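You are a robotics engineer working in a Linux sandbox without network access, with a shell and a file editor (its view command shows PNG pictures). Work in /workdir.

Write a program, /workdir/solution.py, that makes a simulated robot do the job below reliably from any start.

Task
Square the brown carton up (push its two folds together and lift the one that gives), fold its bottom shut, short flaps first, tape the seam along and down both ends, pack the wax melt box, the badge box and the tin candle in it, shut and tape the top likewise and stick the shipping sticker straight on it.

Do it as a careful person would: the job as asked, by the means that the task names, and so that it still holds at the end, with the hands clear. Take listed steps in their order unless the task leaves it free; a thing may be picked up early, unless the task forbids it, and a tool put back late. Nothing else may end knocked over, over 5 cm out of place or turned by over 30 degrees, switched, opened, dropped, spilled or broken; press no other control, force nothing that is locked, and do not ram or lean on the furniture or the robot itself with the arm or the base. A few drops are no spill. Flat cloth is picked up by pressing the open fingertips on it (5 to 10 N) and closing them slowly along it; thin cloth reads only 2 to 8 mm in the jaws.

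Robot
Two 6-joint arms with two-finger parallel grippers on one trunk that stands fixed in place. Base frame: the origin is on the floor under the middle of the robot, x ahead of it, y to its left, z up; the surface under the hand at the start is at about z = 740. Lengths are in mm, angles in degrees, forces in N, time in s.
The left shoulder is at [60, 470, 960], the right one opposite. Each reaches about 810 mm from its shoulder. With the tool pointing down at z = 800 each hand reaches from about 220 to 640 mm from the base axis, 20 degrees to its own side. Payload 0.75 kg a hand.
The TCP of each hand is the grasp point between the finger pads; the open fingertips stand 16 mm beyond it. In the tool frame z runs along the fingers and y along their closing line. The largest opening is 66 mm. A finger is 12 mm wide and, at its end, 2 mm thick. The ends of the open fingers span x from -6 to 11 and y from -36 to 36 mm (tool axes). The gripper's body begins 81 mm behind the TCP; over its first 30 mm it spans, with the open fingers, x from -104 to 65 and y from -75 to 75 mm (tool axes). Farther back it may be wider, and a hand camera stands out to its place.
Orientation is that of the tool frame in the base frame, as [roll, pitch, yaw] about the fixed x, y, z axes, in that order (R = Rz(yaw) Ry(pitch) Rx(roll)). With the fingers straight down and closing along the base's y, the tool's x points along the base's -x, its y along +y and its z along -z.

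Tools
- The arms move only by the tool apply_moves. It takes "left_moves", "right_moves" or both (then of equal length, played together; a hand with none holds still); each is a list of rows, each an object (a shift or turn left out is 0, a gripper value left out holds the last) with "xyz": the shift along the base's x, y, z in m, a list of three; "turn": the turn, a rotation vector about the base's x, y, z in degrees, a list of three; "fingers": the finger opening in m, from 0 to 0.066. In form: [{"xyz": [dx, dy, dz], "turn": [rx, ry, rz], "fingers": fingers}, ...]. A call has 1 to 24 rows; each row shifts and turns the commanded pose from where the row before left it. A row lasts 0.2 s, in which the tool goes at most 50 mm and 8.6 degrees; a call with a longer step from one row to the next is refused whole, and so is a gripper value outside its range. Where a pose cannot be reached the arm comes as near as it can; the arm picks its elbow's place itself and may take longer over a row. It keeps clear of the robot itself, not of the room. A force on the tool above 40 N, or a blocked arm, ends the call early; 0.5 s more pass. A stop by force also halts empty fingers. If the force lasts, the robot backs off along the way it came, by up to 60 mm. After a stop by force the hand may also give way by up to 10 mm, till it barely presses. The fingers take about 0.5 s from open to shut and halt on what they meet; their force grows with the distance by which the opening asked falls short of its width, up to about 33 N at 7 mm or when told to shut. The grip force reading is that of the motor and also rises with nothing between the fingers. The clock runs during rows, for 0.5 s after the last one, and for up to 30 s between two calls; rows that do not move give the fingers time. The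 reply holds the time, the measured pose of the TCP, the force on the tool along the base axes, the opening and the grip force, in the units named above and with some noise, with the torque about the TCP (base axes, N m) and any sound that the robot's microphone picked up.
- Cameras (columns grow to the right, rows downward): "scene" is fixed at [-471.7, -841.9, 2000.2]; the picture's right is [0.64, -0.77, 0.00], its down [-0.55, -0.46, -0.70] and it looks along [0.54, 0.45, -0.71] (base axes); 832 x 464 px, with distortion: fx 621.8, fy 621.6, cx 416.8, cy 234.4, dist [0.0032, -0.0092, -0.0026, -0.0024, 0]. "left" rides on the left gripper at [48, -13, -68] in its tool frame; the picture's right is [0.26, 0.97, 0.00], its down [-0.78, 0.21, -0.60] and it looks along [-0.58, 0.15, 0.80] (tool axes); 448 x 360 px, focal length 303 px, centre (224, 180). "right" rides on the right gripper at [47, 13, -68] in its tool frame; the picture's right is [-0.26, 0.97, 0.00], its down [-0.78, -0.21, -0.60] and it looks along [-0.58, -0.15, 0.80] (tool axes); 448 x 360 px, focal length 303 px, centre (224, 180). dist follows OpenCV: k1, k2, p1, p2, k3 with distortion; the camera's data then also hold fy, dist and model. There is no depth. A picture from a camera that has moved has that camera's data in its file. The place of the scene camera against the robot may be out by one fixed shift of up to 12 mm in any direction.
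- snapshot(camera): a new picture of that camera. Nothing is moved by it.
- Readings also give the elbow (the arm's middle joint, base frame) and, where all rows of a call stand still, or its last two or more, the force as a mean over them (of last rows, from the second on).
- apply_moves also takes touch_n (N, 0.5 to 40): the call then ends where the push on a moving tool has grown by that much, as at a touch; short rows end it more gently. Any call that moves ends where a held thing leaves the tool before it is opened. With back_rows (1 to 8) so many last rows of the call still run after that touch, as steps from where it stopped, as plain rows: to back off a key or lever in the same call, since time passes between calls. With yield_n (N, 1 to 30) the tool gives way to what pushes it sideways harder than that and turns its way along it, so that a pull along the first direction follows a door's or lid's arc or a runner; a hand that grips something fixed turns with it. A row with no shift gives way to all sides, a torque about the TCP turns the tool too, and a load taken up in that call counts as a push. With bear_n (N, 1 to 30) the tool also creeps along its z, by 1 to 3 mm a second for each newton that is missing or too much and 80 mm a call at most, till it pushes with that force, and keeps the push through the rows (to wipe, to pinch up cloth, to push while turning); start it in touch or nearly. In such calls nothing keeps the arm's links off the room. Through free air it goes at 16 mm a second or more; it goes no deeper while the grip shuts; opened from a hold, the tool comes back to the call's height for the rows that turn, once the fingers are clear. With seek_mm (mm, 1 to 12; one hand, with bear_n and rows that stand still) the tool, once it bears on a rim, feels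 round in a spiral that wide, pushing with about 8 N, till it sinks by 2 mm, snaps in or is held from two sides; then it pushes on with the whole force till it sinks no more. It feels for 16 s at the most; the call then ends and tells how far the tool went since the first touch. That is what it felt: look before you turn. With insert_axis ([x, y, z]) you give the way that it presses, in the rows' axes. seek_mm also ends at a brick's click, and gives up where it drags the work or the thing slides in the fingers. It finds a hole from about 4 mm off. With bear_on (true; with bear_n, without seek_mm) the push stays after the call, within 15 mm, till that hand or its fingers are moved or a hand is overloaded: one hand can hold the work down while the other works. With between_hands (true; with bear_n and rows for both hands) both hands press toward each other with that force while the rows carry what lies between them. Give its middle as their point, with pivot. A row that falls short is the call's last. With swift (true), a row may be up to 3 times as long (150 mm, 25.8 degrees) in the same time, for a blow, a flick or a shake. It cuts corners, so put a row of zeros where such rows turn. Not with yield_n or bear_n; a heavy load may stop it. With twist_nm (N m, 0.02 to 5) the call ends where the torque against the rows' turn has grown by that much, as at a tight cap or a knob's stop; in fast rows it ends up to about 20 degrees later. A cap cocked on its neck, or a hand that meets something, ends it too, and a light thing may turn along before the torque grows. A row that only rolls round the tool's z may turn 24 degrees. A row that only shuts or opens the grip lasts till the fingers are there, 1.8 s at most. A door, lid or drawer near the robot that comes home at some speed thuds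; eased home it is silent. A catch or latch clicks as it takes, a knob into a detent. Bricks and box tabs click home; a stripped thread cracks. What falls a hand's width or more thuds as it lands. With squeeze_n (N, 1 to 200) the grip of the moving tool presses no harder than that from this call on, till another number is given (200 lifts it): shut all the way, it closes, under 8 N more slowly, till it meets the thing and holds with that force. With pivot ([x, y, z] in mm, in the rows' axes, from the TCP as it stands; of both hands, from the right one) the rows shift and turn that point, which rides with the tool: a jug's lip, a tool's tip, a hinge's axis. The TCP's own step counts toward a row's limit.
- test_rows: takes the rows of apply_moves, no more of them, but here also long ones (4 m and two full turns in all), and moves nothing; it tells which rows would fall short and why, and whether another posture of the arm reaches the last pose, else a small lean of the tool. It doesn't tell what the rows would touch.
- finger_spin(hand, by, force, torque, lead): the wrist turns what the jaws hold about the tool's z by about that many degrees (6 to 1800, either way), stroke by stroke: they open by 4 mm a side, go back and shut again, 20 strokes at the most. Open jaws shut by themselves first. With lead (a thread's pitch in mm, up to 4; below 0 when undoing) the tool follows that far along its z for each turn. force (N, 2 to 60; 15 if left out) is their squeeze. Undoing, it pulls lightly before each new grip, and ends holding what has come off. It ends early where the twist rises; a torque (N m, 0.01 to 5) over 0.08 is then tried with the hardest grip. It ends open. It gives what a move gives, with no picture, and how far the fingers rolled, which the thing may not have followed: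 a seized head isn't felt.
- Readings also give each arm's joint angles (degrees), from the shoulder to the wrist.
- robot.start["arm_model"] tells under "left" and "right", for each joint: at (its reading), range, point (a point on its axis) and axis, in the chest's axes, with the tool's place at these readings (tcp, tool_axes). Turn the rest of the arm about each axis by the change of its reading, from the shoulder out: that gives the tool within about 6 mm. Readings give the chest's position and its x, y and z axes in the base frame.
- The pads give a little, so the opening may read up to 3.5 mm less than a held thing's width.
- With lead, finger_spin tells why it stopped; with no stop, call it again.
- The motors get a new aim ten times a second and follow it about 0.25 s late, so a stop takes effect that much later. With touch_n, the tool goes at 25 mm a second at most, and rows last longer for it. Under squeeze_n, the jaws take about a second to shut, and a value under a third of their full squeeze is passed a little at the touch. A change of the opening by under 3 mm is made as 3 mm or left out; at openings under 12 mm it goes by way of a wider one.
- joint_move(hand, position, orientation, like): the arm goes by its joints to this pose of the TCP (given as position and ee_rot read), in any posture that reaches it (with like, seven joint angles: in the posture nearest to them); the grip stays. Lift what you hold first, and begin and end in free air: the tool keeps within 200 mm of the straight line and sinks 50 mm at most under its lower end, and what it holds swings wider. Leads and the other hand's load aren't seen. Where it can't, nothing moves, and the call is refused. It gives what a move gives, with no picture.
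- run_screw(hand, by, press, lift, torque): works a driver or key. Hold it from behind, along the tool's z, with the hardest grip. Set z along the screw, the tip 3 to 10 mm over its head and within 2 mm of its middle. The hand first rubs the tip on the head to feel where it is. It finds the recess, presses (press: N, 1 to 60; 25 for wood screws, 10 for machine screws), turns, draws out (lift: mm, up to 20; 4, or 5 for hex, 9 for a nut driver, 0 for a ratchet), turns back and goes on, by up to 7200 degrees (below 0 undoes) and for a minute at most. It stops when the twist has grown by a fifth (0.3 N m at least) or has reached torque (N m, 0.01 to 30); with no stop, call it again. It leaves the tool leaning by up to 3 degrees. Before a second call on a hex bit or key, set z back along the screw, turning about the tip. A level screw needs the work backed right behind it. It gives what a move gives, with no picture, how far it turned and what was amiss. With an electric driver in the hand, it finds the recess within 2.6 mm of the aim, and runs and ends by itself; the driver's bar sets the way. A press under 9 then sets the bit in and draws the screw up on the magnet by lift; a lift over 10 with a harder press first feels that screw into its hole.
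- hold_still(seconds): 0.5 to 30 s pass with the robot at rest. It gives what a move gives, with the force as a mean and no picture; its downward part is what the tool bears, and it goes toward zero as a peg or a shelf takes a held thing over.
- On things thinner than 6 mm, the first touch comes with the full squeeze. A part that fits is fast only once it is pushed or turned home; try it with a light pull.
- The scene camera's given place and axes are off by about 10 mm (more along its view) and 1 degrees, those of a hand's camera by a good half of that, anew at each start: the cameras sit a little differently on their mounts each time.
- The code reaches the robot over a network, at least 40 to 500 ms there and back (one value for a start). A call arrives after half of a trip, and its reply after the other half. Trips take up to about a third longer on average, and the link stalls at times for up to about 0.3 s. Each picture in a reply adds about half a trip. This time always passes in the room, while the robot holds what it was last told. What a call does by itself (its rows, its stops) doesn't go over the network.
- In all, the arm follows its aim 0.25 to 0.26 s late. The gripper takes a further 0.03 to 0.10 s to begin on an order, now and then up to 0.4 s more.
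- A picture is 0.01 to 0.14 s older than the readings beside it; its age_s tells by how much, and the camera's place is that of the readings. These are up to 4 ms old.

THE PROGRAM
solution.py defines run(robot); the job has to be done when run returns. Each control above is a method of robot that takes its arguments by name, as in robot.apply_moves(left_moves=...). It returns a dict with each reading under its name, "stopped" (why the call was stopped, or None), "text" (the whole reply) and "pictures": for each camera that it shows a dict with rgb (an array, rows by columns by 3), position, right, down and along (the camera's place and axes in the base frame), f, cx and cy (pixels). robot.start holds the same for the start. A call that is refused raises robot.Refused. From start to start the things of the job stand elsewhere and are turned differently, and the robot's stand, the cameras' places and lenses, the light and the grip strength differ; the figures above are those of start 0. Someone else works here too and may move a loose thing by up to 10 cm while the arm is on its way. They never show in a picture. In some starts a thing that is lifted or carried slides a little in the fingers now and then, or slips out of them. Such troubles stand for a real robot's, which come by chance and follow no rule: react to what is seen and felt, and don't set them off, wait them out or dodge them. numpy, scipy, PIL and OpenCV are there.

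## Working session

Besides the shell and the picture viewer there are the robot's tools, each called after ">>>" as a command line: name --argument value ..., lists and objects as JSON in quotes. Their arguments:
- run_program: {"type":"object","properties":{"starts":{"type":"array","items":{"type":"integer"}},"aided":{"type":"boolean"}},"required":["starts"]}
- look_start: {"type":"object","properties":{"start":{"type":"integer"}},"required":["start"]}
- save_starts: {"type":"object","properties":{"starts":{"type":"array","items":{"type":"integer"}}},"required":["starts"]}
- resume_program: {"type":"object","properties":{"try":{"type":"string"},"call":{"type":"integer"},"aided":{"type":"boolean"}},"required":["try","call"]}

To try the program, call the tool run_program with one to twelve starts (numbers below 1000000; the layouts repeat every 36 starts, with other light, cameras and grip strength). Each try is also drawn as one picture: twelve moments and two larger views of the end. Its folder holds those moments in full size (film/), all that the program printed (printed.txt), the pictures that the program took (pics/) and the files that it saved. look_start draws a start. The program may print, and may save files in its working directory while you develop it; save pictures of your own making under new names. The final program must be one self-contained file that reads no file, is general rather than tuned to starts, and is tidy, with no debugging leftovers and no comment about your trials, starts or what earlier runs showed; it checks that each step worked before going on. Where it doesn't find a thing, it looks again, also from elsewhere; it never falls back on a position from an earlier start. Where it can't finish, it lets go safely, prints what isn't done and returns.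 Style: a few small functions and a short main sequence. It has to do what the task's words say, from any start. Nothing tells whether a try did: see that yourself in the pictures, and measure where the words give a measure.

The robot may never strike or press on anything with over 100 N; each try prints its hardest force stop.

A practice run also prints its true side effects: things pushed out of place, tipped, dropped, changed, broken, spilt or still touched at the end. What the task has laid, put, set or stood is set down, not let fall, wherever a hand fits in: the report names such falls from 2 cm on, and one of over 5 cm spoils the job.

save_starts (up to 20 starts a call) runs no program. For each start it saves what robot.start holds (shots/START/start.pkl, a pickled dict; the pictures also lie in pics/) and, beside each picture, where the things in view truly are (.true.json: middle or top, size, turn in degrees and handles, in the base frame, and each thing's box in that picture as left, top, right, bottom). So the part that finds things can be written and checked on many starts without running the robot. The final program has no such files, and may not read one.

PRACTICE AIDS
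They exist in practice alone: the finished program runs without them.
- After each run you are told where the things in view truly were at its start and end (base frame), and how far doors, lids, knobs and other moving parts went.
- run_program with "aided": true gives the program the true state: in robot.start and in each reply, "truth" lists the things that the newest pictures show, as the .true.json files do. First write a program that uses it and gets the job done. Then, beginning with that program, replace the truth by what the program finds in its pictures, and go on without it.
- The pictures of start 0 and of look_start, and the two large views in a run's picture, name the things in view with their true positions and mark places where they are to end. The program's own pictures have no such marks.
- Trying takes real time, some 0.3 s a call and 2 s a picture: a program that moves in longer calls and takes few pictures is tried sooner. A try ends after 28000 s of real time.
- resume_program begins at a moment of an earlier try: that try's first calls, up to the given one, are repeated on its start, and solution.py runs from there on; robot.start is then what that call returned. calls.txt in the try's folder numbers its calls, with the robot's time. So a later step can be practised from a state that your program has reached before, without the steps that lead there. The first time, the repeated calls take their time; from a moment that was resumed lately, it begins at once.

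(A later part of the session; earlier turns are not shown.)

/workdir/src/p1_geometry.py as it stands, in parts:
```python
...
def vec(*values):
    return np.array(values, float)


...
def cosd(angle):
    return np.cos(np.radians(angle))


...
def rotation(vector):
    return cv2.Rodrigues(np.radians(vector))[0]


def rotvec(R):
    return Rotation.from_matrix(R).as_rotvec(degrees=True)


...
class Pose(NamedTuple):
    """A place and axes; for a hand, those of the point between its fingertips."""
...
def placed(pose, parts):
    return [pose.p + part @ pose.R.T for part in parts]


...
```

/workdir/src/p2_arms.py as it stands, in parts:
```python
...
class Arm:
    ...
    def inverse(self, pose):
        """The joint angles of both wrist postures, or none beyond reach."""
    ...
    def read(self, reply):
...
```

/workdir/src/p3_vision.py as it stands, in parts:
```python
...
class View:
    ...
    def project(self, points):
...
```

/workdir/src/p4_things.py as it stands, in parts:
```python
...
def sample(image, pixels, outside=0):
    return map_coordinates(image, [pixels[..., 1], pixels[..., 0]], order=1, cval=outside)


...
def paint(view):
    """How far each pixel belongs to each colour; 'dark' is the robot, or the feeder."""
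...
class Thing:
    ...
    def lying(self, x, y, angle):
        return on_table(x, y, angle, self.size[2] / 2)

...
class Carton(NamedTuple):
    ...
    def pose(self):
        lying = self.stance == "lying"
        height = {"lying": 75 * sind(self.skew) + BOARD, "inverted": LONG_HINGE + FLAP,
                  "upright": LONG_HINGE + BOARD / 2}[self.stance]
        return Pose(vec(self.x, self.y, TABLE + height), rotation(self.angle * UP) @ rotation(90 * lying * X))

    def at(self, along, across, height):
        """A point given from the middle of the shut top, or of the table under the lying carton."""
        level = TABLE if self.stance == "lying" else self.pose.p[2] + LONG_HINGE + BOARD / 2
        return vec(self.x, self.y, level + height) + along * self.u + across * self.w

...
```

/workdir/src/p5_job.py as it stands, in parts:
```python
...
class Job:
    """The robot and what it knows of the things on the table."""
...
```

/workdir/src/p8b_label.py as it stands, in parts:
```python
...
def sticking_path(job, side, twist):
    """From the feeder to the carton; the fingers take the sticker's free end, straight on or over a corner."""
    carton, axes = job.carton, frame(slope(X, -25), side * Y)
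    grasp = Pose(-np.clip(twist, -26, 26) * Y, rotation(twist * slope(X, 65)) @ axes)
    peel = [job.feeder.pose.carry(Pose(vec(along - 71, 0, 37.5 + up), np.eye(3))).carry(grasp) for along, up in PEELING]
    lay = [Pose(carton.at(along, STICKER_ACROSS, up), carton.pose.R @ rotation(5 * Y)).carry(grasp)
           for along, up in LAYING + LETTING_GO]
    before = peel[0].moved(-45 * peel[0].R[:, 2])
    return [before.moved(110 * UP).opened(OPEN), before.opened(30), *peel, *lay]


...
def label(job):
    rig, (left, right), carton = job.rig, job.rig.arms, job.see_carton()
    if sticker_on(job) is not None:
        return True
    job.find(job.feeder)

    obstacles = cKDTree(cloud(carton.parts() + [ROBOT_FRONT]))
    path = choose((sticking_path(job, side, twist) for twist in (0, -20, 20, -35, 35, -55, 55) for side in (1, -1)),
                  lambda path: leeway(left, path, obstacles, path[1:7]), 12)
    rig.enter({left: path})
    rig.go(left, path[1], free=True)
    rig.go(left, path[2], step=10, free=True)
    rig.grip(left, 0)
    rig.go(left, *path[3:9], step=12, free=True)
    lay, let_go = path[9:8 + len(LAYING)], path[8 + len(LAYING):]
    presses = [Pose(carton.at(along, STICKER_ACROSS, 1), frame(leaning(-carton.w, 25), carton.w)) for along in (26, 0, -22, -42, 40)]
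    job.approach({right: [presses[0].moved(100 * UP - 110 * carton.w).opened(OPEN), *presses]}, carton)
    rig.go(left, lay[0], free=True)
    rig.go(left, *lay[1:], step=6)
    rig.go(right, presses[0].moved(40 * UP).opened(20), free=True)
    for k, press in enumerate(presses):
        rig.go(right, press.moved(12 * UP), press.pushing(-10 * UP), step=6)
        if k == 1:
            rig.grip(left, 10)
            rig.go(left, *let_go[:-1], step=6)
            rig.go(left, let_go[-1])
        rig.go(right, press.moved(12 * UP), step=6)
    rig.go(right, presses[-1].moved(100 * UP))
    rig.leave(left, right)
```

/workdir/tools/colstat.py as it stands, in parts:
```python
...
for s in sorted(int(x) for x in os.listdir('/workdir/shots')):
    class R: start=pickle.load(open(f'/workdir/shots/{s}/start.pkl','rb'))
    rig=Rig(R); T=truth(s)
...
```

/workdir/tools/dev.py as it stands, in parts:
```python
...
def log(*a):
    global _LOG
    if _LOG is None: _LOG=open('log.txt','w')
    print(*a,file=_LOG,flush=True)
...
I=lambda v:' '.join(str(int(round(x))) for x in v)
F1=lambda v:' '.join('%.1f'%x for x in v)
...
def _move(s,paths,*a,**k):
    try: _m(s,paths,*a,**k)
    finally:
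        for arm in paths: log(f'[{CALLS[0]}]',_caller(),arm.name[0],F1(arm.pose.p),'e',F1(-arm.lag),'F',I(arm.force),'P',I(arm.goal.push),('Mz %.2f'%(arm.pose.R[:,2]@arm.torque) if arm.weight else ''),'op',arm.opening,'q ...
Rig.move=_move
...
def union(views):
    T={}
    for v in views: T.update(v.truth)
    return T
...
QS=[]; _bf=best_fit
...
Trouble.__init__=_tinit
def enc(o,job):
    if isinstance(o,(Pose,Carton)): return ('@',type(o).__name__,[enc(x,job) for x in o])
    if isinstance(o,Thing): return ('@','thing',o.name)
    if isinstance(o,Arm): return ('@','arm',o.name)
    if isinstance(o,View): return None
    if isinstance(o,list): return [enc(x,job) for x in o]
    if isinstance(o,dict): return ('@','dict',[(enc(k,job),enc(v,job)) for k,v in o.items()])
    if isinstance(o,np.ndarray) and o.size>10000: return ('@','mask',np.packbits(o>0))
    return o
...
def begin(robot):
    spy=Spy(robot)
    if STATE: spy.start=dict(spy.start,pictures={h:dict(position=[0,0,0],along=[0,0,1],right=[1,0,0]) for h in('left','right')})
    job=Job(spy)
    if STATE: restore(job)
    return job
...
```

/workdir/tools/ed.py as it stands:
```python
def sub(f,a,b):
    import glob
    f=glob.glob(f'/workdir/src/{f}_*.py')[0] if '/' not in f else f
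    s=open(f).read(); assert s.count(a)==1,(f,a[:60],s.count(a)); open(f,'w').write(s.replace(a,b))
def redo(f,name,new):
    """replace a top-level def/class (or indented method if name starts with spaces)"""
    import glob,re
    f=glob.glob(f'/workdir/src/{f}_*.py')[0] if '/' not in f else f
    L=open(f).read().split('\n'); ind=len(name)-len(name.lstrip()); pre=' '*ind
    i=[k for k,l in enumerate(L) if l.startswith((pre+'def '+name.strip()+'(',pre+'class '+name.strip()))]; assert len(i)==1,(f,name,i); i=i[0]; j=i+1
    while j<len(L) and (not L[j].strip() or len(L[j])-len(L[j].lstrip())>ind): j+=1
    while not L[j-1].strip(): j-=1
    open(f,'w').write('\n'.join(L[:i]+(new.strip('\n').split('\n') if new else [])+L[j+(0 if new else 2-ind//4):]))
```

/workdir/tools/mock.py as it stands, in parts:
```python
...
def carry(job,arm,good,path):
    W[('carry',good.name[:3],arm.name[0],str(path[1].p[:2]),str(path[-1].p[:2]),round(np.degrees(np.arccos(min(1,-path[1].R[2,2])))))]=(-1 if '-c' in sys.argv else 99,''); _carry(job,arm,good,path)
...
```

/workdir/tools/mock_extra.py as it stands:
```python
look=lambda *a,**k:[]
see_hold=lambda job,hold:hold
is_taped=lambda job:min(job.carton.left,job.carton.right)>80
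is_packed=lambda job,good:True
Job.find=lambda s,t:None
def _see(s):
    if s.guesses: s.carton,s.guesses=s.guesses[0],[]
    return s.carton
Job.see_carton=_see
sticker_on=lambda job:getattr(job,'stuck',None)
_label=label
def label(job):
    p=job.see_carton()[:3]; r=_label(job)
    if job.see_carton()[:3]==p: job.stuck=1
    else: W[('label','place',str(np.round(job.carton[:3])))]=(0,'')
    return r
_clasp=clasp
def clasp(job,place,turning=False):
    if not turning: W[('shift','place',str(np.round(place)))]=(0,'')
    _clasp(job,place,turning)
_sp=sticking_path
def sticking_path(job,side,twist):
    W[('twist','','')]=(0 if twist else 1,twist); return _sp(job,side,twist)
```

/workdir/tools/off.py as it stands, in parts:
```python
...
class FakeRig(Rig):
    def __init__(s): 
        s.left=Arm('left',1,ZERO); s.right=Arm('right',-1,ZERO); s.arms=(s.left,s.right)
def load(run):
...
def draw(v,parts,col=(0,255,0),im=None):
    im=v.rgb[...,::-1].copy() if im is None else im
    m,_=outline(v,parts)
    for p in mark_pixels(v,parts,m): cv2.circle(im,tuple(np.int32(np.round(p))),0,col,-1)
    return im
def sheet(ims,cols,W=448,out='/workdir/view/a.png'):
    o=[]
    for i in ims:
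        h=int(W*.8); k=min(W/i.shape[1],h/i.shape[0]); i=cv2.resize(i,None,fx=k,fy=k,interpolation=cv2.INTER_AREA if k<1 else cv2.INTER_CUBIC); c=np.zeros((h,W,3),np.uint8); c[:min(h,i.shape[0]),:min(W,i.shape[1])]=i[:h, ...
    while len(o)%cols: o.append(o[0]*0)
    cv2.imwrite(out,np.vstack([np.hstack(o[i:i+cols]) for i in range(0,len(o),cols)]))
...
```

```bash
cd /workdir; python3 - <<'E'
exec(open('tools/ed.py').read())
sub('p8b','''(0, -20, 20, -35, 35, -55, 55)''','''(0, -20, 20, -35, 35, -50, 50, -65, 65)''')
sub('p8b','''    peel = [job.feeder.pose.carry(Pose(vec(along - 71, 0, 37.5 + up), np.eye(3))).carry(grasp) for along, up in PEELING]
''','''    peel = [job.feeder.pose.carry(Pose(vec(along * cosd(twist) ** 1.5 - 71, 0, 37.5 + up), np.eye(3))).carry(grasp)
            for along, up in PEELING]
''')
E
python3 tools/mock.py 3 24 28 8 | tr -s ' ' | tr -d '.'
```

```text
3 4s 
 turn_over place [ 330 -190 2] 0 
 shift place [ 330 -190 2] 0 
 twist 0 65 
 label l platform 6 [270 289 823]
24 5s 
 park l feeder 9 
 turn_over place [ 315 -190 8] 0 
 shift place [ 315 -190 8] 0 
 drag place [303 -60 -62] 0 
 twist 0 -50 
 label l platform 8 [301 -57 858]
28 3s 
 pack l feeder 5 
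8 4s 
 park l platform 1 [231 -15 758] 
 slide_flat place [ 340 -357 -90] 0 
 square_up l ease 0 (([ 340, -176, 744]), ([ 62, 70, 37, 24, 43, -132])) 
 drag place [ 370 -170 0] 0 
 turn_over place [ 330 -170 2] 0 
 drag place [321 -94 -46] 0 
 drag place [ 337 -124 -31] 0 
 twist 0 -20 
 label l platform 7 [ 295 -120 858]
```

```bash
cd /workdir; python3 - <<'E'
exec(open('tools/ed.py').read())
D='/workdir/tools/dev.py'
sub(D,"('Mz %.2f'%(arm.pose.R[:,2]@arm.torque) if arm.weight else '')","('Mz %.2f roller '%(arm.pose.R[:,2]@arm.torque)+I(on_carton(arm.pose.p+arm.pose.R@arm.tool)) if arm.weight else '')")
sub(D,"def enc(o,job):",'''JOB=None
def on_carton(p): c=JOB.carton; d=p-c.at(0,0,0); return vec(d@c.u,d@c.w,d[2])
def true_gun(t,Rg):
    hv=np.array(t['handles'][0])-t['centre']
    def f(x):
        R=rotation(x)@Rg
        return np.r_[R@vec(-89,-17,0)-hv,np.degrees(np.arccos(R[2,2]))-t['tilt'],x*.1]
    R=rotation(least_squares(f,np.zeros(3)).x)@Rg
    return t['centre']+R@ROLLER,R
_sh=see_hold
def see_hold(job,hold):
    n=len(SHOTS); h=_sh(job,hold); P=job.rig.right.pose; T={}
    for s in SHOTS[n:]: T.update(s['truth'])
    g0,g1=P.carry(hold.inverse()),P.carry(h.inverse()); t=T.get('red tape gun')
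    log('  ## hold: roller nominal',F1(on_carton(g0.p+g0.R@ROLLER)),'fit',F1(on_carton(g1.p+g1.R@ROLLER)),'turn',F1(rotvec(g0.R.T@g1.R)),'true',t and (F1(on_carton(true_gun(t,g0.R)[0])),F1(rotvec(g0.R.T@true_gun(t,g0.R)[1]))))
    return h
_it=is_taped
def is_taped(job):
    r=_it(job); seam=np.array([job.carton.at(a,0,0) for a in range(-100,101,8)])
    log('  ## taped',r,I(9*np.max([sample(paint(v)['tape'],v.project(seam)) for v in job.views],axis=0)),'heard',job.rig.heard.count('rip'),job.rig.heard.count('snap'),[(n,t['centre'],t['size']) for n,t in union(job.views).items() if 'tape' in n and 'gun' not in n]); return r
_ip=is_packed
def is_packed(job,good):
    r=_ip(job,good); t=SHOTS[-1]['truth'].get(good.name); log('  ## packed',good.name,r,'q %.2f'%QS[-1],'true',t and (I(on_carton(vec(*t['centre']))),round(t['yaw']-job.carton.angle),t['tilt'])); return r
_so=sticker_on
def sticker_on(job):
    r=_so(job); t=union(job.views).get('shipping sticker'); log('  ## sticker',r,'q %.2f'%QS[-1],'true',t and (I(on_carton(vec(*t['centre']))),round(t['yaw']-job.carton.angle),t['tilt'])); return r
def enc(o,job):''')
sub(D,"    job=Job(spy)\n","    global JOB\n    job=JOB=Job(spy)\n")
import pickle
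pos={s:round(pickle.load(open(f'shots/{s}/start.pkl','rb'))['left_position'][0]) for s in (0,3,8,16,24,33)}; print(pos)
open('tools/x2.py','w').write(f'''
_fs=fold_short_flaps; DONE=[]
def fold_short_flaps(job):
    global DEEPEST
    x=job.rig.robot.start['left_position'][0]; table={ {pos[s]:d for s,d in zip(pos,(150,141,141,138,135,150))} }
    DEEPEST=150 if DONE else table[min(table,key=lambda k:abs(k-x))]; DONE.append(1); log('  ## deepest',DEEPEST)
    return _fs(job)
''')
E
tools/bd x=x2
```

```text
{0: 335, 3: 339, 8: 352, 16: 348, 24: 352, 33: 350}
```

>>> run_program --starts '[0,3,8,16,24,33]' --aided true

```text
start 0: the program ran to its end; ended at 567 s after 373 calls; force stops 0; side effects: none; picture: runs/081_start0/film.png
truly, at the start (base frame, mm): brown carton middle [358.0, -149.0, 742.0], turned -79.0 degrees; wax melt box middle [340.0, 203.0, 756.0], turned -85.0 degrees; brown carton inside top [314.0, -157.0, 818.0], turned -79.0 degrees; badge box middle [248.0, 177.0, 754.0], turned 1.0 degrees; tin candle middle [279.0, 95.0, 758.0], turned -152.0 degrees; shipping sticker middle [473.0, 146.0, 815.0], turned -103.0 degrees; brown carton left wall middle [352.0, -119.0, 748.0], turned to 2.0 degrees (shut 90.0, open 0.0); brown carton back wall middle [386.0, -296.0, 751.0], turned to 178.0 degrees (shut 90.0, open 0.0); brown carton front top flap middle [445.0, -131.0, 742.0], turned to 0.0 degrees (shut 90.0, open 0.0); brown carton left top flap middle [435.0, -103.0, 748.0], turned to 0.0 degrees (shut 90.0, open 0.0); brown carton front bottom flap middle [270.0, -166.0, 742.0], turned to 0.0 degrees (shut 90.0, open 0.0); brown carton left bottom flap middle [268.0, -135.0, 748.0], turned to 0.0 degrees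 (shut 90.0, open 0.0); brown carton back top flap middle [474.0, -279.0, 751.0], turned to 0.0 degrees (shut 90.0, open 0.0); brown carton back bottom flap middle [299.0, -313.0, 751.0], turned to 0.0 degrees (shut 90.0, open 0.0); label feeder middle [498.0, 141.0, 777.0], turned -103.0 degrees; red tape gun middle [506.0, -491.0, 769.0], turned -8.0 degrees
truly, at the end (base frame, mm): brown carton middle [308.0, -193.0, 866.0], turned -10.0 degrees; wax melt box middle [340.0, 203.0, 756.0], turned -85.0 degrees; badge box middle [248.0, 177.0, 754.0], turned 1.0 degrees; tin candle middle [265.0, 286.0, 758.0], turned -28.0 degrees; shipping sticker middle [473.0, 146.0, 815.0], turned -103.0 degrees; brown carton front bottom flap middle [314.0, -163.0, 940.0], turned to 52.5 degrees (shut 90.0, open 0.0); brown carton back bottom flap middle [337.0, -73.0, 940.0], turned to 53.0 degrees (shut 90.0, open 0.0); brown carton right bottom flap middle [393.0, -128.0, 912.0], turned to 91.3 degrees (shut 90.0, open 0.0); brown carton back wall middle [342.0, -43.0, 866.0], turned to 92.6 degrees (shut 90.0, open 0.0); label feeder middle [498.0, 141.0, 777.0], turned -103.0 degrees; brown carton right wall middle [430.0, -137.0, 866.0], turned to 87.4 degrees (shut 90.0, open 0.0); brown carton left bottom flap middle [257.0, -107.0, 914.0], turned to 88.8 degrees (shut 90.0, open 0.0); brown carton front top flap middle [308.0, -192.0, 778.0], turned to 1.2 degrees (shut 90.0, open 0.0); brown carton back top flap middle [342.0, -43.0, 778.0], turned to 1.2 degrees (shut 90.0, open 0.0); brown carton left wall middle [220.0, -98.0, 866.0], turned to 87.4 degrees (shut 90.0, open 0.0); brown carton left top flap middle [220.0, -98.0, 782.0], turned to 0.1 degrees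 (shut 90.0, open 0.0)
truly, parts that move: brown carton left wall turns from 90 (shut) to 0 (open) degrees: 2 at the start, 2 to 135 on the way, 87.4 at the end; brown carton back wall turns from 90 (shut) to 0 (open) degrees: 178 at the start, 45 to 178 on the way, 92.6 at the end; brown carton front top flap turns from 90 (shut) to 0 (open) degrees: 0 at the start, -1.2 to 1.6 on the way, 1.2 at the end; brown carton left top flap turns from 90 (shut) to 0 (open) degrees: 0 at the start, 0 to 0.1 on the way, 0.1 at the end; brown carton front bottom flap turns from 90 (shut) to 0 (open) degrees: 0 at the start, -2.4 to 89.7 on the way, 52.5 at the end; brown carton left bottom flap turns from 90 (shut) to 0 (open) degrees: 0 at the start, 0 to 147.5 on the way, 88.8 at the end; brown carton back top flap turns from 90 (shut) to 0 (open) degrees: 0 at the start, -0.3 to 3 on the way, 1.2 at the end; brown carton back bottom flap turns from 90 (shut) to 0 (open) degrees: 0 at the start, -13 to 90.3 on the way, 53 at the end
FAILED tape_bottom

start 3: the program ran to its end; ended at 1127 s after 677 calls; force stops 5, the hardest at 51 N; side effects: none; picture: runs/081_start3/film.png
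truly, at the start (base frame, mm): brown carton middle [343.0, -178.0, 742.0], turned -91.0 degrees; wax melt box middle [413.0, -15.0, 756.0], turned -174.0 degrees; brown carton inside top [299.0, -178.0, 818.0], turned -91.0 degrees; badge box middle [245.0, 126.0, 754.0], turned 93.0 degrees; tin candle middle [282.0, -3.0, 758.0], turned -97.0 degrees; shipping sticker middle [327.0, 218.0, 815.0], turned -94.0 degrees; label feeder middle [353.0, 216.0, 777.0], turned -94.0 degrees; brown carton left wall middle [344.0, -148.0, 748.0], turned to 2.0 degrees (shut 90.0, open 0.0); brown carton left top flap middle [429.0, -149.0, 748.0], turned to 0.0 degrees (shut 90.0, open 0.0); brown carton front top flap middle [432.0, -179.0, 742.0], turned to 0.0 degrees (shut 90.0, open 0.0); brown carton back wall middle [342.0, -328.0, 751.0], turned to 178.0 degrees (shut 90.0, open 0.0); brown carton left bottom flap middle [259.0, -147.0, 748.0], turned to 0.0 degrees (shut 90.0, open 0.0); brown carton front bottom flap middle [254.0, -177.0, 742.0], turned to 0.0 degrees (shut 90.0, open 0.0); brown carton back top flap middle [431.0, -329.0, 751.0], turned to 0.0 degrees (shut 90.0, open 0.0); brown carton back bottom flap middle [253.0, -327.0, 751.0], turned to 0.0 degrees (shut 90.0, open 0.0); leaflet middle [637.0, -120.0, 873.0], turned -100.0 degrees
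truly, at the end (base frame, mm): brown carton middle [378.0, -191.0, 866.0], turned 1.0 degrees; wax melt box middle [476.0, 321.0, 756.0], turned 90.0 degrees; brown carton inside top [376.0, -114.0, 911.0], turned 1.0 degrees; badge box middle [266.0, 358.0, 754.0], turned -179.0 degrees; tin candle middle [376.0, 358.0, 758.0], turned 68.0 degrees; shipping sticker middle [327.0, 218.0, 815.0], turned -94.0 degrees; label feeder middle [353.0, 216.0, 777.0], turned -94.0 degrees; brown carton front bottom flap middle [377.0, -152.0, 917.0], turned to 89.9 degrees (shut 90.0, open 0.0); brown carton left bottom flap middle [311.0, -117.0, 913.0], turned to 90.3 degrees (shut 90.0, open 0.0); brown carton back wall middle [381.0, -37.0, 866.0], turned to 92.6 degrees (shut 90.0, open 0.0); brown carton right bottom flap middle [448.0, -111.0, 912.0], turned to 91.9 degrees (shut 90.0, open 0.0); brown carton back bottom flap middle [382.0, -75.0, 917.0], turned to 90.3 degrees (shut 90.0, open 0.0); brown carton front top flap middle [378.0, -189.0, 778.0], turned to 1.8 degrees (shut 90.0, open 0.0); brown carton left wall middle [273.0, -116.0, 866.0], turned to 87.4 degrees (shut 90.0, open 0.0); brown carton right wall middle [487.0, -112.0, 866.0], turned to 87.4 degrees (shut 90.0, open 0.0); brown carton back top flap middle [381.0, -37.0, 778.0], turned to -0.1 degrees (shut 90.0, open 0.0)
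truly, parts that move: brown carton left wall turns from 90 (shut) to 0 (open) degrees: 2 at the start, 2 to 135 on the way, 87.4 at the end; brown carton left top flap turns from 90 (shut) to 0 (open) degrees: 0 at the start, 0 to 0 on the way, 0 at the end; brown carton front top flap turns from 90 (shut) to 0 (open) degrees: 0 at the start, -1.8 to 2.9 on the way, 1.8 at the end; brown carton back wall turns from 90 (shut) to 0 (open) degrees: 178 at the start, 45 to 178 on the way, 92.6 at the end; brown carton left bottom flap turns from 90 (shut) to 0 (open) degrees: 0 at the start, 0 to 148.1 on the way, 90.3 at the end; brown carton front bottom flap turns from 90 (shut) to 0 (open) degrees: 0 at the start, -1.3 to 90.3 on the way, 89.9 at the end; brown carton back top flap turns from 90 (shut) to 0 (open) degrees: 0 at the start, -1.3 to 2.8 on the way, -0.1 at the end; brown carton back bottom flap turns from 90 (shut) to 0 (open) degrees: 0 at the start, -14.8 to 90.4 on the way, 90.3 at the end
FAILED tape_bottom

start 8: the program ran to its end; ended at 152 s after 105 calls; force stops 0; side effects: none; picture: runs/081_start8/film.png
truly, at the start (base frame, mm): brown carton middle [281.0, -245.0, 742.0], turned -84.0 degrees; wax melt box middle [231.0, -18.0, 756.0], turned -91.0 degrees; brown carton inside top [237.0, -250.0, 818.0], turned -84.0 degrees; badge box middle [350.0, 1.0, 754.0], turned -128.0 degrees; tin candle middle [363.0, 108.0, 758.0], turned -67.0 degrees; shipping sticker middle [471.0, -11.0, 815.0], turned -96.0 degrees; brown carton back wall middle [298.0, -394.0, 751.0], turned to 178.0 degrees (shut 90.0, open 0.0); brown carton back top flap middle [386.0, -385.0, 751.0], turned to 0.0 degrees (shut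 90.0, open 0.0); label feeder middle [497.0, -14.0, 777.0], turned -96.0 degrees; brown carton back bottom flap middle [210.0, -404.0, 751.0], turned to 0.0 degrees (shut 90.0, open 0.0); red tape gun middle [334.0, -598.0, 769.0], turned 23.0 degrees; brown carton front top flap middle [370.0, -236.0, 742.0], turned to 0.0 degrees (shut 90.0, open 0.0); brown carton left wall middle [278.0, -215.0, 748.0], turned to 2.0 degrees (shut 90.0, open 0.0); brown carton front bottom flap middle [193.0, -255.0, 742.0], turned to 0.0 degrees (shut 90.0, open 0.0); brown carton left top flap middle [363.0, -206.0, 748.0], turned to 0.0 degrees (shut 90.0, open 0.0); brown carton left bottom flap middle [194.0, -225.0, 748.0], turned to 0.0 degrees (shut 90.0, open 0.0)
truly, at the end (base frame, mm): brown carton middle [281.0, -245.0, 742.0], turned -84.0 degrees; wax melt box middle [231.0, -18.0, 756.0], turned -91.0 degrees; brown carton inside top [237.0, -250.0, 818.0], turned -84.0 degrees; badge box middle [350.0, 1.0, 754.0], turned -128.0 degrees; tin candle middle [363.0, 108.0, 758.0], turned -67.0 degrees; shipping sticker middle [471.0, -11.0, 815.0], turned -96.0 degrees; brown carton back top flap middle [386.0, -385.0, 751.0], turned to 0.0 degrees (shut 90.0, open 0.0); brown carton back wall middle [298.0, -394.0, 751.0], turned to 178.0 degrees (shut 90.0, open 0.0); brown carton back bottom flap middle [210.0, -404.0, 751.0], turned to 0.0 degrees (shut 90.0, open 0.0); red tape gun middle [334.0, -598.0, 769.0], turned 23.0 degrees; brown carton front top flap middle [370.0, -236.0, 742.0], turned to 0.0 degrees (shut 90.0, open 0.0); brown carton left top flap middle [363.0, -206.0, 748.0], turned to 0.0 degrees (shut 90.0, open 0.0); brown carton left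 wall middle [278.0, -215.0, 748.0], turned to 2.0 degrees (shut 90.0, open 0.0); brown carton front bottom flap middle [193.0, -255.0, 742.0], turned to 0.0 degrees (shut 90.0, open 0.0); brown carton left bottom flap middle [194.0, -225.0, 748.0], turned to 0.0 degrees (shut 90.0, open 0.0); label feeder middle [497.0, -14.0, 777.0], turned -96.0 degrees
truly, parts that move: brown carton back wall turns from 90 (shut) to 0 (open) degrees: 178 at the start, 178 to 178 on the way, 178 at the end; brown carton back top flap turns from 90 (shut) to 0 (open) degrees: 0 at the start, 0 to 0 on the way, 0 at the end; brown carton back bottom flap turns from 90 (shut) to 0 (open) degrees: 0 at the start, 0 to 0 on the way, 0 at the end; brown carton front top flap turns from 90 (shut) to 0 (open) degrees: 0 at the start, 0 to 0 on the way, 0 at the end; brown carton left wall turns from 90 (shut) to 0 (open) degrees: 2 at the start, 2 to 2 on the way, 2 at the end; brown carton front bottom flap turns from 90 (shut) to 0 (open) degrees: 0 at the start, 0 to 0 on the way, 0 at the end; brown carton left top flap turns from 90 (shut) to 0 (open) degrees: 0 at the start, 0 to 0 on the way, 0 at the end; brown carton left bottom flap turns from 90 (shut) to 0 (open) degrees: 0 at the start, 0 to 0 on the way, 0 at the end
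FAILED clear_the_bench

start 16: the program ran to its end; ended at 407 s after 236 calls; force stops 0; side effects: order carton front bottom is still touched; picture: runs/081_start16/film.png
truly, at the start (base frame, mm): wax melt box middle [335.0, 282.0, 756.0], turned -83.0 degrees; brown carton inside top [238.0, -100.0, 818.0], turned -71.0 degrees; badge box middle [244.0, 172.0, 754.0], turned -5.0 degrees; tin candle middle [469.0, 73.0, 758.0], turned -172.0 degrees; shipping sticker middle [463.0, 225.0, 815.0], turned -97.0 degrees; brown carton back wall middle [328.0, -228.0, 751.0], turned to 178.0 degrees (shut 90.0, open 0.0); brown carton left wall middle [270.0, -57.0, 748.0], turned to 2.0 degrees (shut 90.0, open 0.0); brown carton front top flap middle [364.0, -57.0, 742.0], turned to 0.0 degrees (shut 90.0, open 0.0); brown carton left top flap middle [351.0, -30.0, 748.0], turned to 0.0 degrees (shut 90.0, open 0.0); brown carton back top flap middle [412.0, -199.0, 751.0], turned to 0.0 degrees (shut 90.0, open 0.0); brown carton front bottom flap middle [196.0, -114.0, 742.0], turned to 0.0 degrees (shut 90.0, open 0.0); brown carton left bottom flap middle [190.0, -84.0, 748.0], turned to 0.0 degrees (shut 90.0, open 0.0); brown carton back bottom flap middle [244.0, -256.0, 751.0], turned to 0.0 degrees (shut 90.0, open 0.0); label feeder middle [489.0, 222.0, 777.0], turned -97.0 degrees; red tape gun middle [430.0, -467.0, 769.0], turned -7.0 degrees; leaflet middle [731.0, -63.0, 873.0], turned -92.0 degrees
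truly, at the end (base frame, mm): brown carton middle [307.0, 142.0, 794.0], turned -146.0 degrees; badge box middle [244.0, 172.0, 754.0], turned -5.0 degrees; shipping sticker middle [463.0, 225.0, 815.0], turned -97.0 degrees; brown carton back bottom flap middle [294.0, 152.0, 971.0], turned to -1.2 degrees (shut 90.0, open 0.0); brown carton back wall middle [340.0, 86.0, 933.0], turned to 92.0 degrees (shut 90.0, open 0.0); brown carton left wall middle [411.0, 175.0, 864.0], turned to 88.0 degrees (shut 90.0, open 0.0); brown carton front bottom flap middle [262.0, 209.0, 832.0], turned to 0.4 degrees (shut 90.0, open 0.0); brown carton right bottom flap middle [192.0, 117.0, 899.0], turned to -0.0 degrees (shut 90.0, open 0.0); brown carton back top flap middle [385.0, 20.0, 895.0], turned to 0.0 degrees (shut 90.0, open 0.0); brown carton left top flap middle [455.0, 111.0, 828.0], turned to -0.0 degrees (shut 90.0, open 0.0); brown carton right wall middle [235.0, 54.0, 864.0], turned to 88.0 degrees (shut 90.0, open 0.0); label feeder middle [489.0, 222.0, 777.0], turned -97.0 degrees; brown carton front top flap middle [353.0, 76.0, 757.0], turned to 1.0 degrees (shut 90.0, open 0.0); brown carton right top flap middle [279.0, -10.0, 827.0], turned to 0.0 degrees (shut 90.0, open 0.0); red tape gun middle [417.0, -650.0, 769.0], turned 7.0 degrees
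truly, parts that move: brown carton back wall turns from 90 (shut) to 0 (open) degrees: 178 at the start, 45 to 178 on the way, 92 at the end; brown carton left wall turns from 90 (shut) to 0 (open) degrees: 2 at the start, 2 to 135 on the way, 88 at the end; brown carton front top flap turns from 90 (shut) to 0 (open) degrees: 0 at the start, 0 to 1 on the way, 1 at the end; brown carton left top flap turns from 90 (shut) to 0 (open) degrees: 0 at the start, 0 to 0 on the way, -0 at the end; brown carton back top flap turns from 90 (shut) to 0 (open) degrees: 0 at the start, 0 to 0 on the way, 0 at the end; brown carton front bottom flap turns from 90 (shut) to 0 (open) degrees: 0 at the start, 0 to 0.4 on the way, 0.4 at the end; brown carton left bottom flap turns from 90 (shut) to 0 (open) degrees: 0 at the start, 0 to 0 on the way, 0 at the end; brown carton back bottom flap turns from 90 (shut) to 0 (open) degrees: 0 at the start, -8.4 to 0 on the way, -1.2 at the end
FAILED stand

start 24: the program ran to its end; ended at 1120 s after 585 calls; force stops 1, the hardest at 41 N; side effects: none; picture: runs/081_start24/film.png
truly, at the start (base frame, mm): brown carton middle [446.0, -269.0, 742.0], turned -83.0 degrees; wax melt box middle [330.0, -53.0, 756.0], turned 80.0 degrees; brown carton inside top [402.0, -275.0, 818.0], turned -83.0 degrees; badge box middle [289.0, 175.0, 754.0], turned 50.0 degrees; tin candle middle [234.0, 43.0, 758.0], turned 156.0 degrees; shipping sticker middle [387.0, 119.0, 815.0], turned -96.0 degrees; label feeder middle [413.0, 117.0, 777.0], turned -96.0 degrees; brown carton left bottom flap middle [358.0, -250.0, 748.0], turned to 0.0 degrees (shut 90.0, open 0.0); brown carton front bottom flap middle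 [358.0, -280.0, 742.0], turned to 0.0 degrees (shut 90.0, open 0.0); brown carton left wall middle [442.0, -239.0, 748.0], turned to 2.0 degrees (shut 90.0, open 0.0); brown carton back bottom flap middle [376.0, -429.0, 751.0], turned to 0.0 degrees (shut 90.0, open 0.0); brown carton left top flap middle [527.0, -229.0, 748.0], turned to 0.0 degrees (shut 90.0, open 0.0); brown carton back wall middle [464.0, -418.0, 751.0], turned to 178.0 degrees (shut 90.0, open 0.0); brown carton front top flap middle [534.0, -258.0, 742.0], turned to 0.0 degrees (shut 90.0, open 0.0); brown carton right bottom flap middle [384.0, -458.0, 744.0], turned to -0.0 degrees (shut 90.0, open 0.0); brown carton right wall middle [468.0, -448.0, 744.0], turned to 2.0 degrees (shut 90.0, open 0.0)
truly, at the end (base frame, mm): brown carton middle [279.0, -158.0, 866.0], turned -62.0 degrees; tin candle middle [271.0, 292.0, 758.0], turned -58.0 degrees; shipping sticker middle [387.0, 126.0, 815.0], turned -104.0 degrees; brown carton right bottom flap middle [381.0, -185.0, 930.0], turned to 64.6 degrees (shut 90.0, open 0.0); brown carton right wall middle [397.0, -215.0, 866.0], turned to 90.0 degrees (shut 90.0, open 0.0); brown carton front bottom flap middle [278.0, -158.0, 955.0], turned to -0.9 degrees (shut 90.0, open 0.0); label feeder middle [413.0, 118.0, 777.0], turned -97.0 degrees; brown carton left bottom flap middle [311.0, -57.0, 932.0], turned to 60.5 degrees (shut 90.0, open 0.0); brown carton left wall middle [295.0, -27.0, 866.0], turned to 90.0 degrees (shut 90.0, open 0.0); brown carton right top flap middle [397.0, -215.0, 782.0], turned to 0.0 degrees (shut 90.0, open 0.0); brown carton back bottom flap middle [413.0, -85.0, 955.0], turned to 1.1 degrees (shut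 90.0, open 0.0); brown carton left top flap middle [296.0, -28.0, 782.0], turned to 1.4 degrees (shut 90.0, open 0.0); brown carton back wall middle [414.0, -85.0, 866.0], turned to 90.0 degrees (shut 90.0, open 0.0); brown carton front top flap middle [278.0, -158.0, 778.0], turned to -0.8 degrees (shut 90.0, open 0.0); red tape gun middle [414.0, -648.0, 769.0], turned 6.0 degrees; brown carton back top flap middle [413.0, -85.0, 778.0], turned to 1.5 degrees (shut 90.0, open 0.0)
truly, parts that move: brown carton left bottom flap turns from 90 (shut) to 0 (open) degrees: 0 at the start, 0 to 107 on the way, 60.5 at the end; brown carton front bottom flap turns from 90 (shut) to 0 (open) degrees: 0 at the start, -5.8 to 5.8 on the way, -0.9 at the end; brown carton left wall turns from 90 (shut) to 0 (open) degrees: 2 at the start, 2 to 135 on the way, 90 at the end; brown carton back bottom flap turns from 90 (shut) to 0 (open) degrees: 0 at the start, -11.7 to 5.8 on the way, 1.1 at the end; brown carton left top flap turns from 90 (shut) to 0 (open) degrees: 0 at the start, -0.1 to 1.6 on the way, 1.4 at the end; brown carton back wall turns from 90 (shut) to 0 (open) degrees: 178 at the start, 45 to 178 on the way, 90 at the end; brown carton front top flap turns from 90 (shut) to 0 (open) degrees: 0 at the start, -0.8 to 1.3 on the way, -0.8 at the end; brown carton right bottom flap turns from 90 (shut) to 0 (open) degrees: -0 at the start, -0 to 108.7 on the way, 64.6 at the end
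FAILED shut_bottom

start 33: the program ran to its end; ended at 145 s after 101 calls; force stops 0; side effects: none; picture: runs/081_start33/film.png
truly, at the start (base frame, mm): brown carton middle [469.0, -5.0, 742.0], turned -90.0 degrees; wax melt box middle [469.0, 180.0, 756.0], turned 0.0 degrees; brown carton inside top [424.0, -5.0, 818.0], turned -90.0 degrees; badge box middle [612.0, 133.0, 754.0], turned 179.0 degrees; tin candle middle [457.0, 272.0, 758.0], turned 40.0 degrees; shipping sticker middle [554.0, 290.0, 815.0], turned -90.0 degrees; brown carton front bottom flap middle [380.0, -5.0, 742.0], turned to 0.0 degrees (shut 90.0, open 0.0); brown carton back bottom flap middle [380.0, -155.0, 751.0], turned to 0.0 degrees (shut 90.0, open 0.0); brown carton left bottom flap middle [384.0, 25.0, 748.0], turned to 0.0 degrees (shut 90.0, open 0.0); label feeder middle [580.0, 290.0, 777.0], turned -90.0 degrees; brown carton right bottom flap middle [384.0, -185.0, 744.0], turned to -0.0 degrees (shut 90.0, open 0.0); brown carton left wall middle [469.0, 25.0, 748.0], turned to 2.0 degrees (shut 90.0, open 0.0); brown carton back wall middle [469.0, -155.0, 751.0], turned to 178.0 degrees (shut 90.0, open 0.0); brown carton right wall middle [469.0, -185.0, 744.0], turned to 2.0 degrees (shut 90.0, open 0.0); brown carton left top flap middle [554.0, 25.0, 748.0], turned to 0.0 degrees (shut 90.0, open 0.0); brown carton front top flap middle [558.0, -5.0, 742.0], turned to 0.0 degrees (shut 90.0, open 0.0)
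truly, at the end (base frame, mm): brown carton middle [469.0, -5.0, 742.0], turned -90.0 degrees; wax melt box middle [469.0, 180.0, 756.0], turned 0.0 degrees; badge box middle [694.0, 183.0, 754.0], turned -179.0 degrees; tin candle middle [457.0, 272.0, 758.0], turned 40.0 degrees; shipping sticker middle [554.0, 290.0, 815.0], turned -90.0 degrees; brown carton left bottom flap middle [384.0, 25.0, 748.0], turned to 0.0 degrees (shut 90.0, open 0.0); label feeder middle [580.0, 290.0, 777.0], turned -90.0 degrees; brown carton right bottom flap middle [384.0, -185.0, 744.0], turned to -0.0 degrees (shut 90.0, open 0.0); red tape gun middle [415.0, -648.0, 769.0], turned 7.0 degrees; brown carton left wall middle [469.0, 25.0, 748.0], turned to 2.0 degrees (shut 90.0, open 0.0); brown carton back bottom flap middle [380.0, -155.0, 751.0], turned to 0.0 degrees (shut 90.0, open 0.0); brown carton back wall middle [469.0, -155.0, 751.0], turned to 178.0 degrees (shut 90.0, open 0.0); brown carton right top flap middle [554.0, -185.0, 744.0], turned to -0.0 degrees (shut 90.0, open 0.0); brown carton left top flap middle [554.0, 25.0, 748.0], turned to 0.0 degrees (shut 90.0, open 0.0); brown carton back top flap middle [558.0, -155.0, 751.0], turned to 0.0 degrees (shut 90.0, open 0.0); brown carton front top flap middle [558.0, -5.0, 742.0], turned to 0.0 degrees (shut 90.0, open 0.0)
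truly, parts that move: brown carton front bottom flap turns from 90 (shut) to 0 (open) degrees: 0 at the start, 0 to 0 on the way, 0 at the end; brown carton back bottom flap turns from 90 (shut) to 0 (open) degrees: 0 at the start, 0 to 0 on the way, 0 at the end; brown carton left bottom flap turns from 90 (shut) to 0 (open) degrees: 0 at the start, 0 to 0 on the way, 0 at the end; brown carton right bottom flap turns from 90 (shut) to 0 (open) degrees: -0 at the start, -0 to -0 on the way, -0 at the end; brown carton left wall turns from 90 (shut) to 0 (open) degrees: 2 at the start, 2 to 2 on the way, 2 at the end; brown carton back wall turns from 90 (shut) to 0 (open) degrees: 178 at the start, 178 to 178 on the way, 178 at the end; brown carton right wall turns from 90 (shut) to 0 (open) degrees: 2 at the start, 2 to 2 on the way, 2 at the end; brown carton left top flap turns from 90 (shut) to 0 (open) degrees: 0 at the start, 0 to 0 on the way, 0 at the end
FAILED clear_the_bench
```

```bash
cd /workdir
for s in 8 33; do echo "=== $s"; grep -v "jump\|^\[.*\] \(enter\|leave\|back_off\)" runs/081_start$s/log.txt | sed -n '/clear_the_bench/,$p' | cut -c1-190 | grep "##\|====\|Trouble" | head -24; done
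```

```text
=== 8
==== clear_the_bench call 44 real 157 sim 57.6
  ## [47] find tape gun 342.8 -596.4 23.0 8.3 | true ([334.0, -598.0, 769.0], 23.0, 0)
  ## [51] grasp_gun tape gun 357.5 -597.7 19.9 5.3 5.2 | true ([334.0, -598.0, 769.0], 23.0, 0)
  ## TROUBLE the tape gun has been moved
  ## [59] find tape gun 342.9 -597.8 23.1 8.2 | true ([334.0, -598.0, 769.0], 23.0, 0)
  ## [63] grasp_gun tape gun 356.7 -596.3 21.5 5.6 5.7 | true ([334.0, -598.0, 769.0], 23.0, 0)
  ## TROUBLE the tape gun has been moved
  ## [71] find tape gun 342.9 -597.6 23.2 8.1 | true ([334.0, -598.0, 769.0], 23.0, 0)
  ## [75] grasp_gun tape gun 356.6 -597.0 21.1 5.5 5.4 | true ([334.0, -598.0, 769.0], 23.0, 0)
  ## TROUBLE the tape gun has been moved
  ## [83] find tape gun 343.0 -597.9 23.2 8.2 | true ([334.0, -598.0, 769.0], 23.0, 0)
  ## [87] grasp_gun tape gun 357.1 -596.5 21.0 5.4 5.4 | true ([334.0, -598.0, 769.0], 23.0, 0)
  ## TROUBLE the tape gun has been moved
  ## [95] find tape gun 343.1 -598.0 23.1 8.2 | true ([334.0, -598.0, 769.0], 23.0, 0)
  ## [99] grasp_gun tape gun 356.2 -595.7 22.6 5.7 5.7 | true ([334.0, -598.0, 769.0], 23.0, 0)
  ## TROUBLE the tape gun has been moved
  ## TROUBLE the tape gun has been moved
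==== FAILED Traceback (most recent call last):
    raise Trouble(trouble)
<run_path>.Trouble: the tape gun has been moved
=== 33
==== clear_the_bench call 40 real 137 sim 45.3
  ## [43] find tape gun 486.8 -415.0 10.1 7.9 | true ([483.0, -416.0, 769.0], 10.0, 0)
  ## [47] grasp_gun tape gun 498.6 -412.7 10.9 5.2 5.1 | true ([483.0, -416.0, 769.0], 10.0, 0)
  ## [57] find tape gun 421.0 -646.9 7.6 7.4 | true ([415.0, -648.0, 769.0], 7.0, 0)
  ## [60] find tin candle 453.9 270.9 -57.9 8.2 | true ([457.0, 272.0, 758.0], 40.0, 0)
  ## [63] find wax melt box 468.4 179.7 -0.8 8.1 | true ([469.0, 180.0, 756.0], 0.0, 0)
  ## [66] find badge box 609.3 134.2 0.0 8.9 | true ([612.0, 133.0, 754.0], 179.0, 0)
  ## [70] carry badge box 608.5 133.8 -0.4 7.7 | true ([612.0, 133.0, 754.0], 179.0, 0)
  ## TROUBLE the left hand has no proper hold
  ## TROUBLE a move was stopped: out of reach
  ## [84] find badge box 692.2 184.6 1.6 0.0 8.6 | true ([694.0, 183.0, 754.0], -179.0, 0)
  ## TROUBLE the left arm cannot follow its path
  ## [89] find badge box 690.7 184.1 1.8 8.6 | true ([694.0, 183.0, 754.0], -179.0, 0)
  ## TROUBLE the left arm cannot follow its path
  ## [94] find badge box 690.6 184.2 1.7 8.6 | true ([694.0, 183.0, 754.0], -179.0, 0)
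  ## TROUBLE the left arm cannot follow its path
  ## [99] find badge box 690.9 184.3 1.6 8.6 | true ([694.0, 183.0, 754.0], -179.0, 0)
  ## TROUBLE the left arm cannot follow its path
  ## TROUBLE the left arm cannot follow its path
==== FAILED Traceback (most recent call last):
    raise Trouble(trouble)
<run_path>.Trouble: the left arm cannot follow its path
```

```bash
cd /workdir; cat tools/off.py; ls runs/081_start8 | tr '\n' ' ' | cut -c1-300
```

```text
# offline: rebuild the views of a run
import sys,glob,pickle,time,os
exec(''.join(open(f).read() for f in sorted(glob.glob('/workdir/src/p*.py'))))
np.set_printoptions(precision=1,suppress=True,linewidth=200)
class FakeRig(Rig):
    def __init__(s): 
        s.left=Arm('left',1,ZERO); s.right=Arm('right',-1,ZERO); s.arms=(s.left,s.right)
def load(run):
    d=sorted(glob.glob(f'/workdir/runs/{run}*'))[0]; D=pickle.load(open(d+'/shots.pkl','rb')); rig=FakeRig(); rig.scene_error=D['scene']
    for a,(o,t,m,g) in zip(rig.arms,D['cal']): a.offsets,a.shift,a.mount,a.given_mount=o,t,Pose(*m),Pose(*g)
    V=[]; T={}
    for s in D['shots']:
        arm={'left':rig.left,'right':rig.right}.get(s['cam'])
        if arm: arm.q=s['q']; arm.opening=s['opening']
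        v=View(rig,arm,dict(s['pic'],rgb=cv2.imread(f"{d}/v{s['n']:03d}_{s['cam']}.png")[...,::-1].copy())); v.truth=s['truth']; v.n=s['n']; v.by=s['by']; v.poses=s['poses']; V.append(v)
        for k,t in v.truth.items(): T.setdefault(k,t)
    cams={None:'scene',rig.left:'left',rig.right:'right'}
    rig.table_tones={a:(D['tones'][n] if D.get('tones') else table_tone([v for v in V[:24] if v.arm is a])) for a,n in cams.items()}
    return rig,V,T
def draw(v,parts,col=(0,255,0),im=None):
    im=v.rgb[...,::-1].copy() if im is None else im
    m,_=outline(v,parts)
    for p in mark_pixels(v,parts,m): cv2.circle(im,tuple(np.int32(np.round(p))),0,col,-1)
    return im
def sheet(ims,cols,W=448,out='/workdir/view/a.png'):
    o=[]
    for i in ims:
        h=int(W*.8); k=min(W/i.shape[1],h/i.shape[0]); i=cv2.resize(i,None,fx=k,fy=k,interpolation=cv2.INTER_AREA if k<1 else cv2.INTER_CUBIC); c=np.zeros((h,W,3),np.uint8); c[:min(h,i.shape[0]),:min(W,i.shape[1])]=i[:h,:W]; o.append(c)
    while len(o)%cols: o.append(o[0]*0)
    cv2.imwrite(out,np.vstack([np.hstack(o[i:i+cols]) for i in range(0,len(o),cols)]))
PAL=dict(table=(200,200,200),white=(255,255,255),wall=(120,160,120),card=(60,110,170),tape=(0,120,255),red=(0,0,220),yellow=(0,230,230),pink=(200,100,255),teal=(170,170,0),dark=(0,0,0))
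def seg(v): L=paint(v); return np.uint8(sum(L[k][...,None]*np.array(c) for k,c in PAL.items()))
calls.txt film film.png log.txt pics printed.txt shots.pkl solution.py states.pkl v002_left.png v004_right.png v005_scene.png v011_left.png v013_left.png v015_left.png v017_left.png v019_left.png v021_left.png v023_right.png v025_right.png v027_right.png v029_right.png v031_right.png v033_right.png 
```

```bash
cd /workdir; cat > /tmp/v.py <<'E'
exec(open('tools/off.py').read())
rig,V,T=load('081_start8'); job=Job.__new__(Job); Rig=lambda r:rig; Job.__init__(job,None); g=job.gun
t=T['red tape gun']; P=placed(g.lying(*t['centre'][:2],t['yaw']),g.parts); ims=[]
for v in V:
    if v.n in (46,50): ims.append(draw(v,P))
    if v.n==51:
        im=draw(v,P); c=v.project(vec(*t['centre'])).astype(int); ims.append(im[max(0,c[1]-80):c[1]+80,max(0,c[0]-100):c[0]+100])
for a in rig.arms: print(a.offsets,a.shift,a.given_mount.inverse().carry(a.mount).p,rotvec(a.given_mount.R.T@a.mount.R))
print(rig.scene_error)
sheet(ims,3,400)
E
python3 /tmp/v.py
```

```text
[-0.7  0.4 -0.2  0.6  0.1 -6.6] [-2.5 -1.3  2.6] [-1.2  0.4 -4. ] [ 0.4 -0.3  0.3]
[-0.8  0.2 -0.7  4.3  0.5 -0.3] [ 4.  -8.4 -2.7] [ 1.8  7.3 -3.3] [ 0.5 -0.1 -0.1]
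[-14.5   2.8  -5.6  -0.    0.3   0.5]
```

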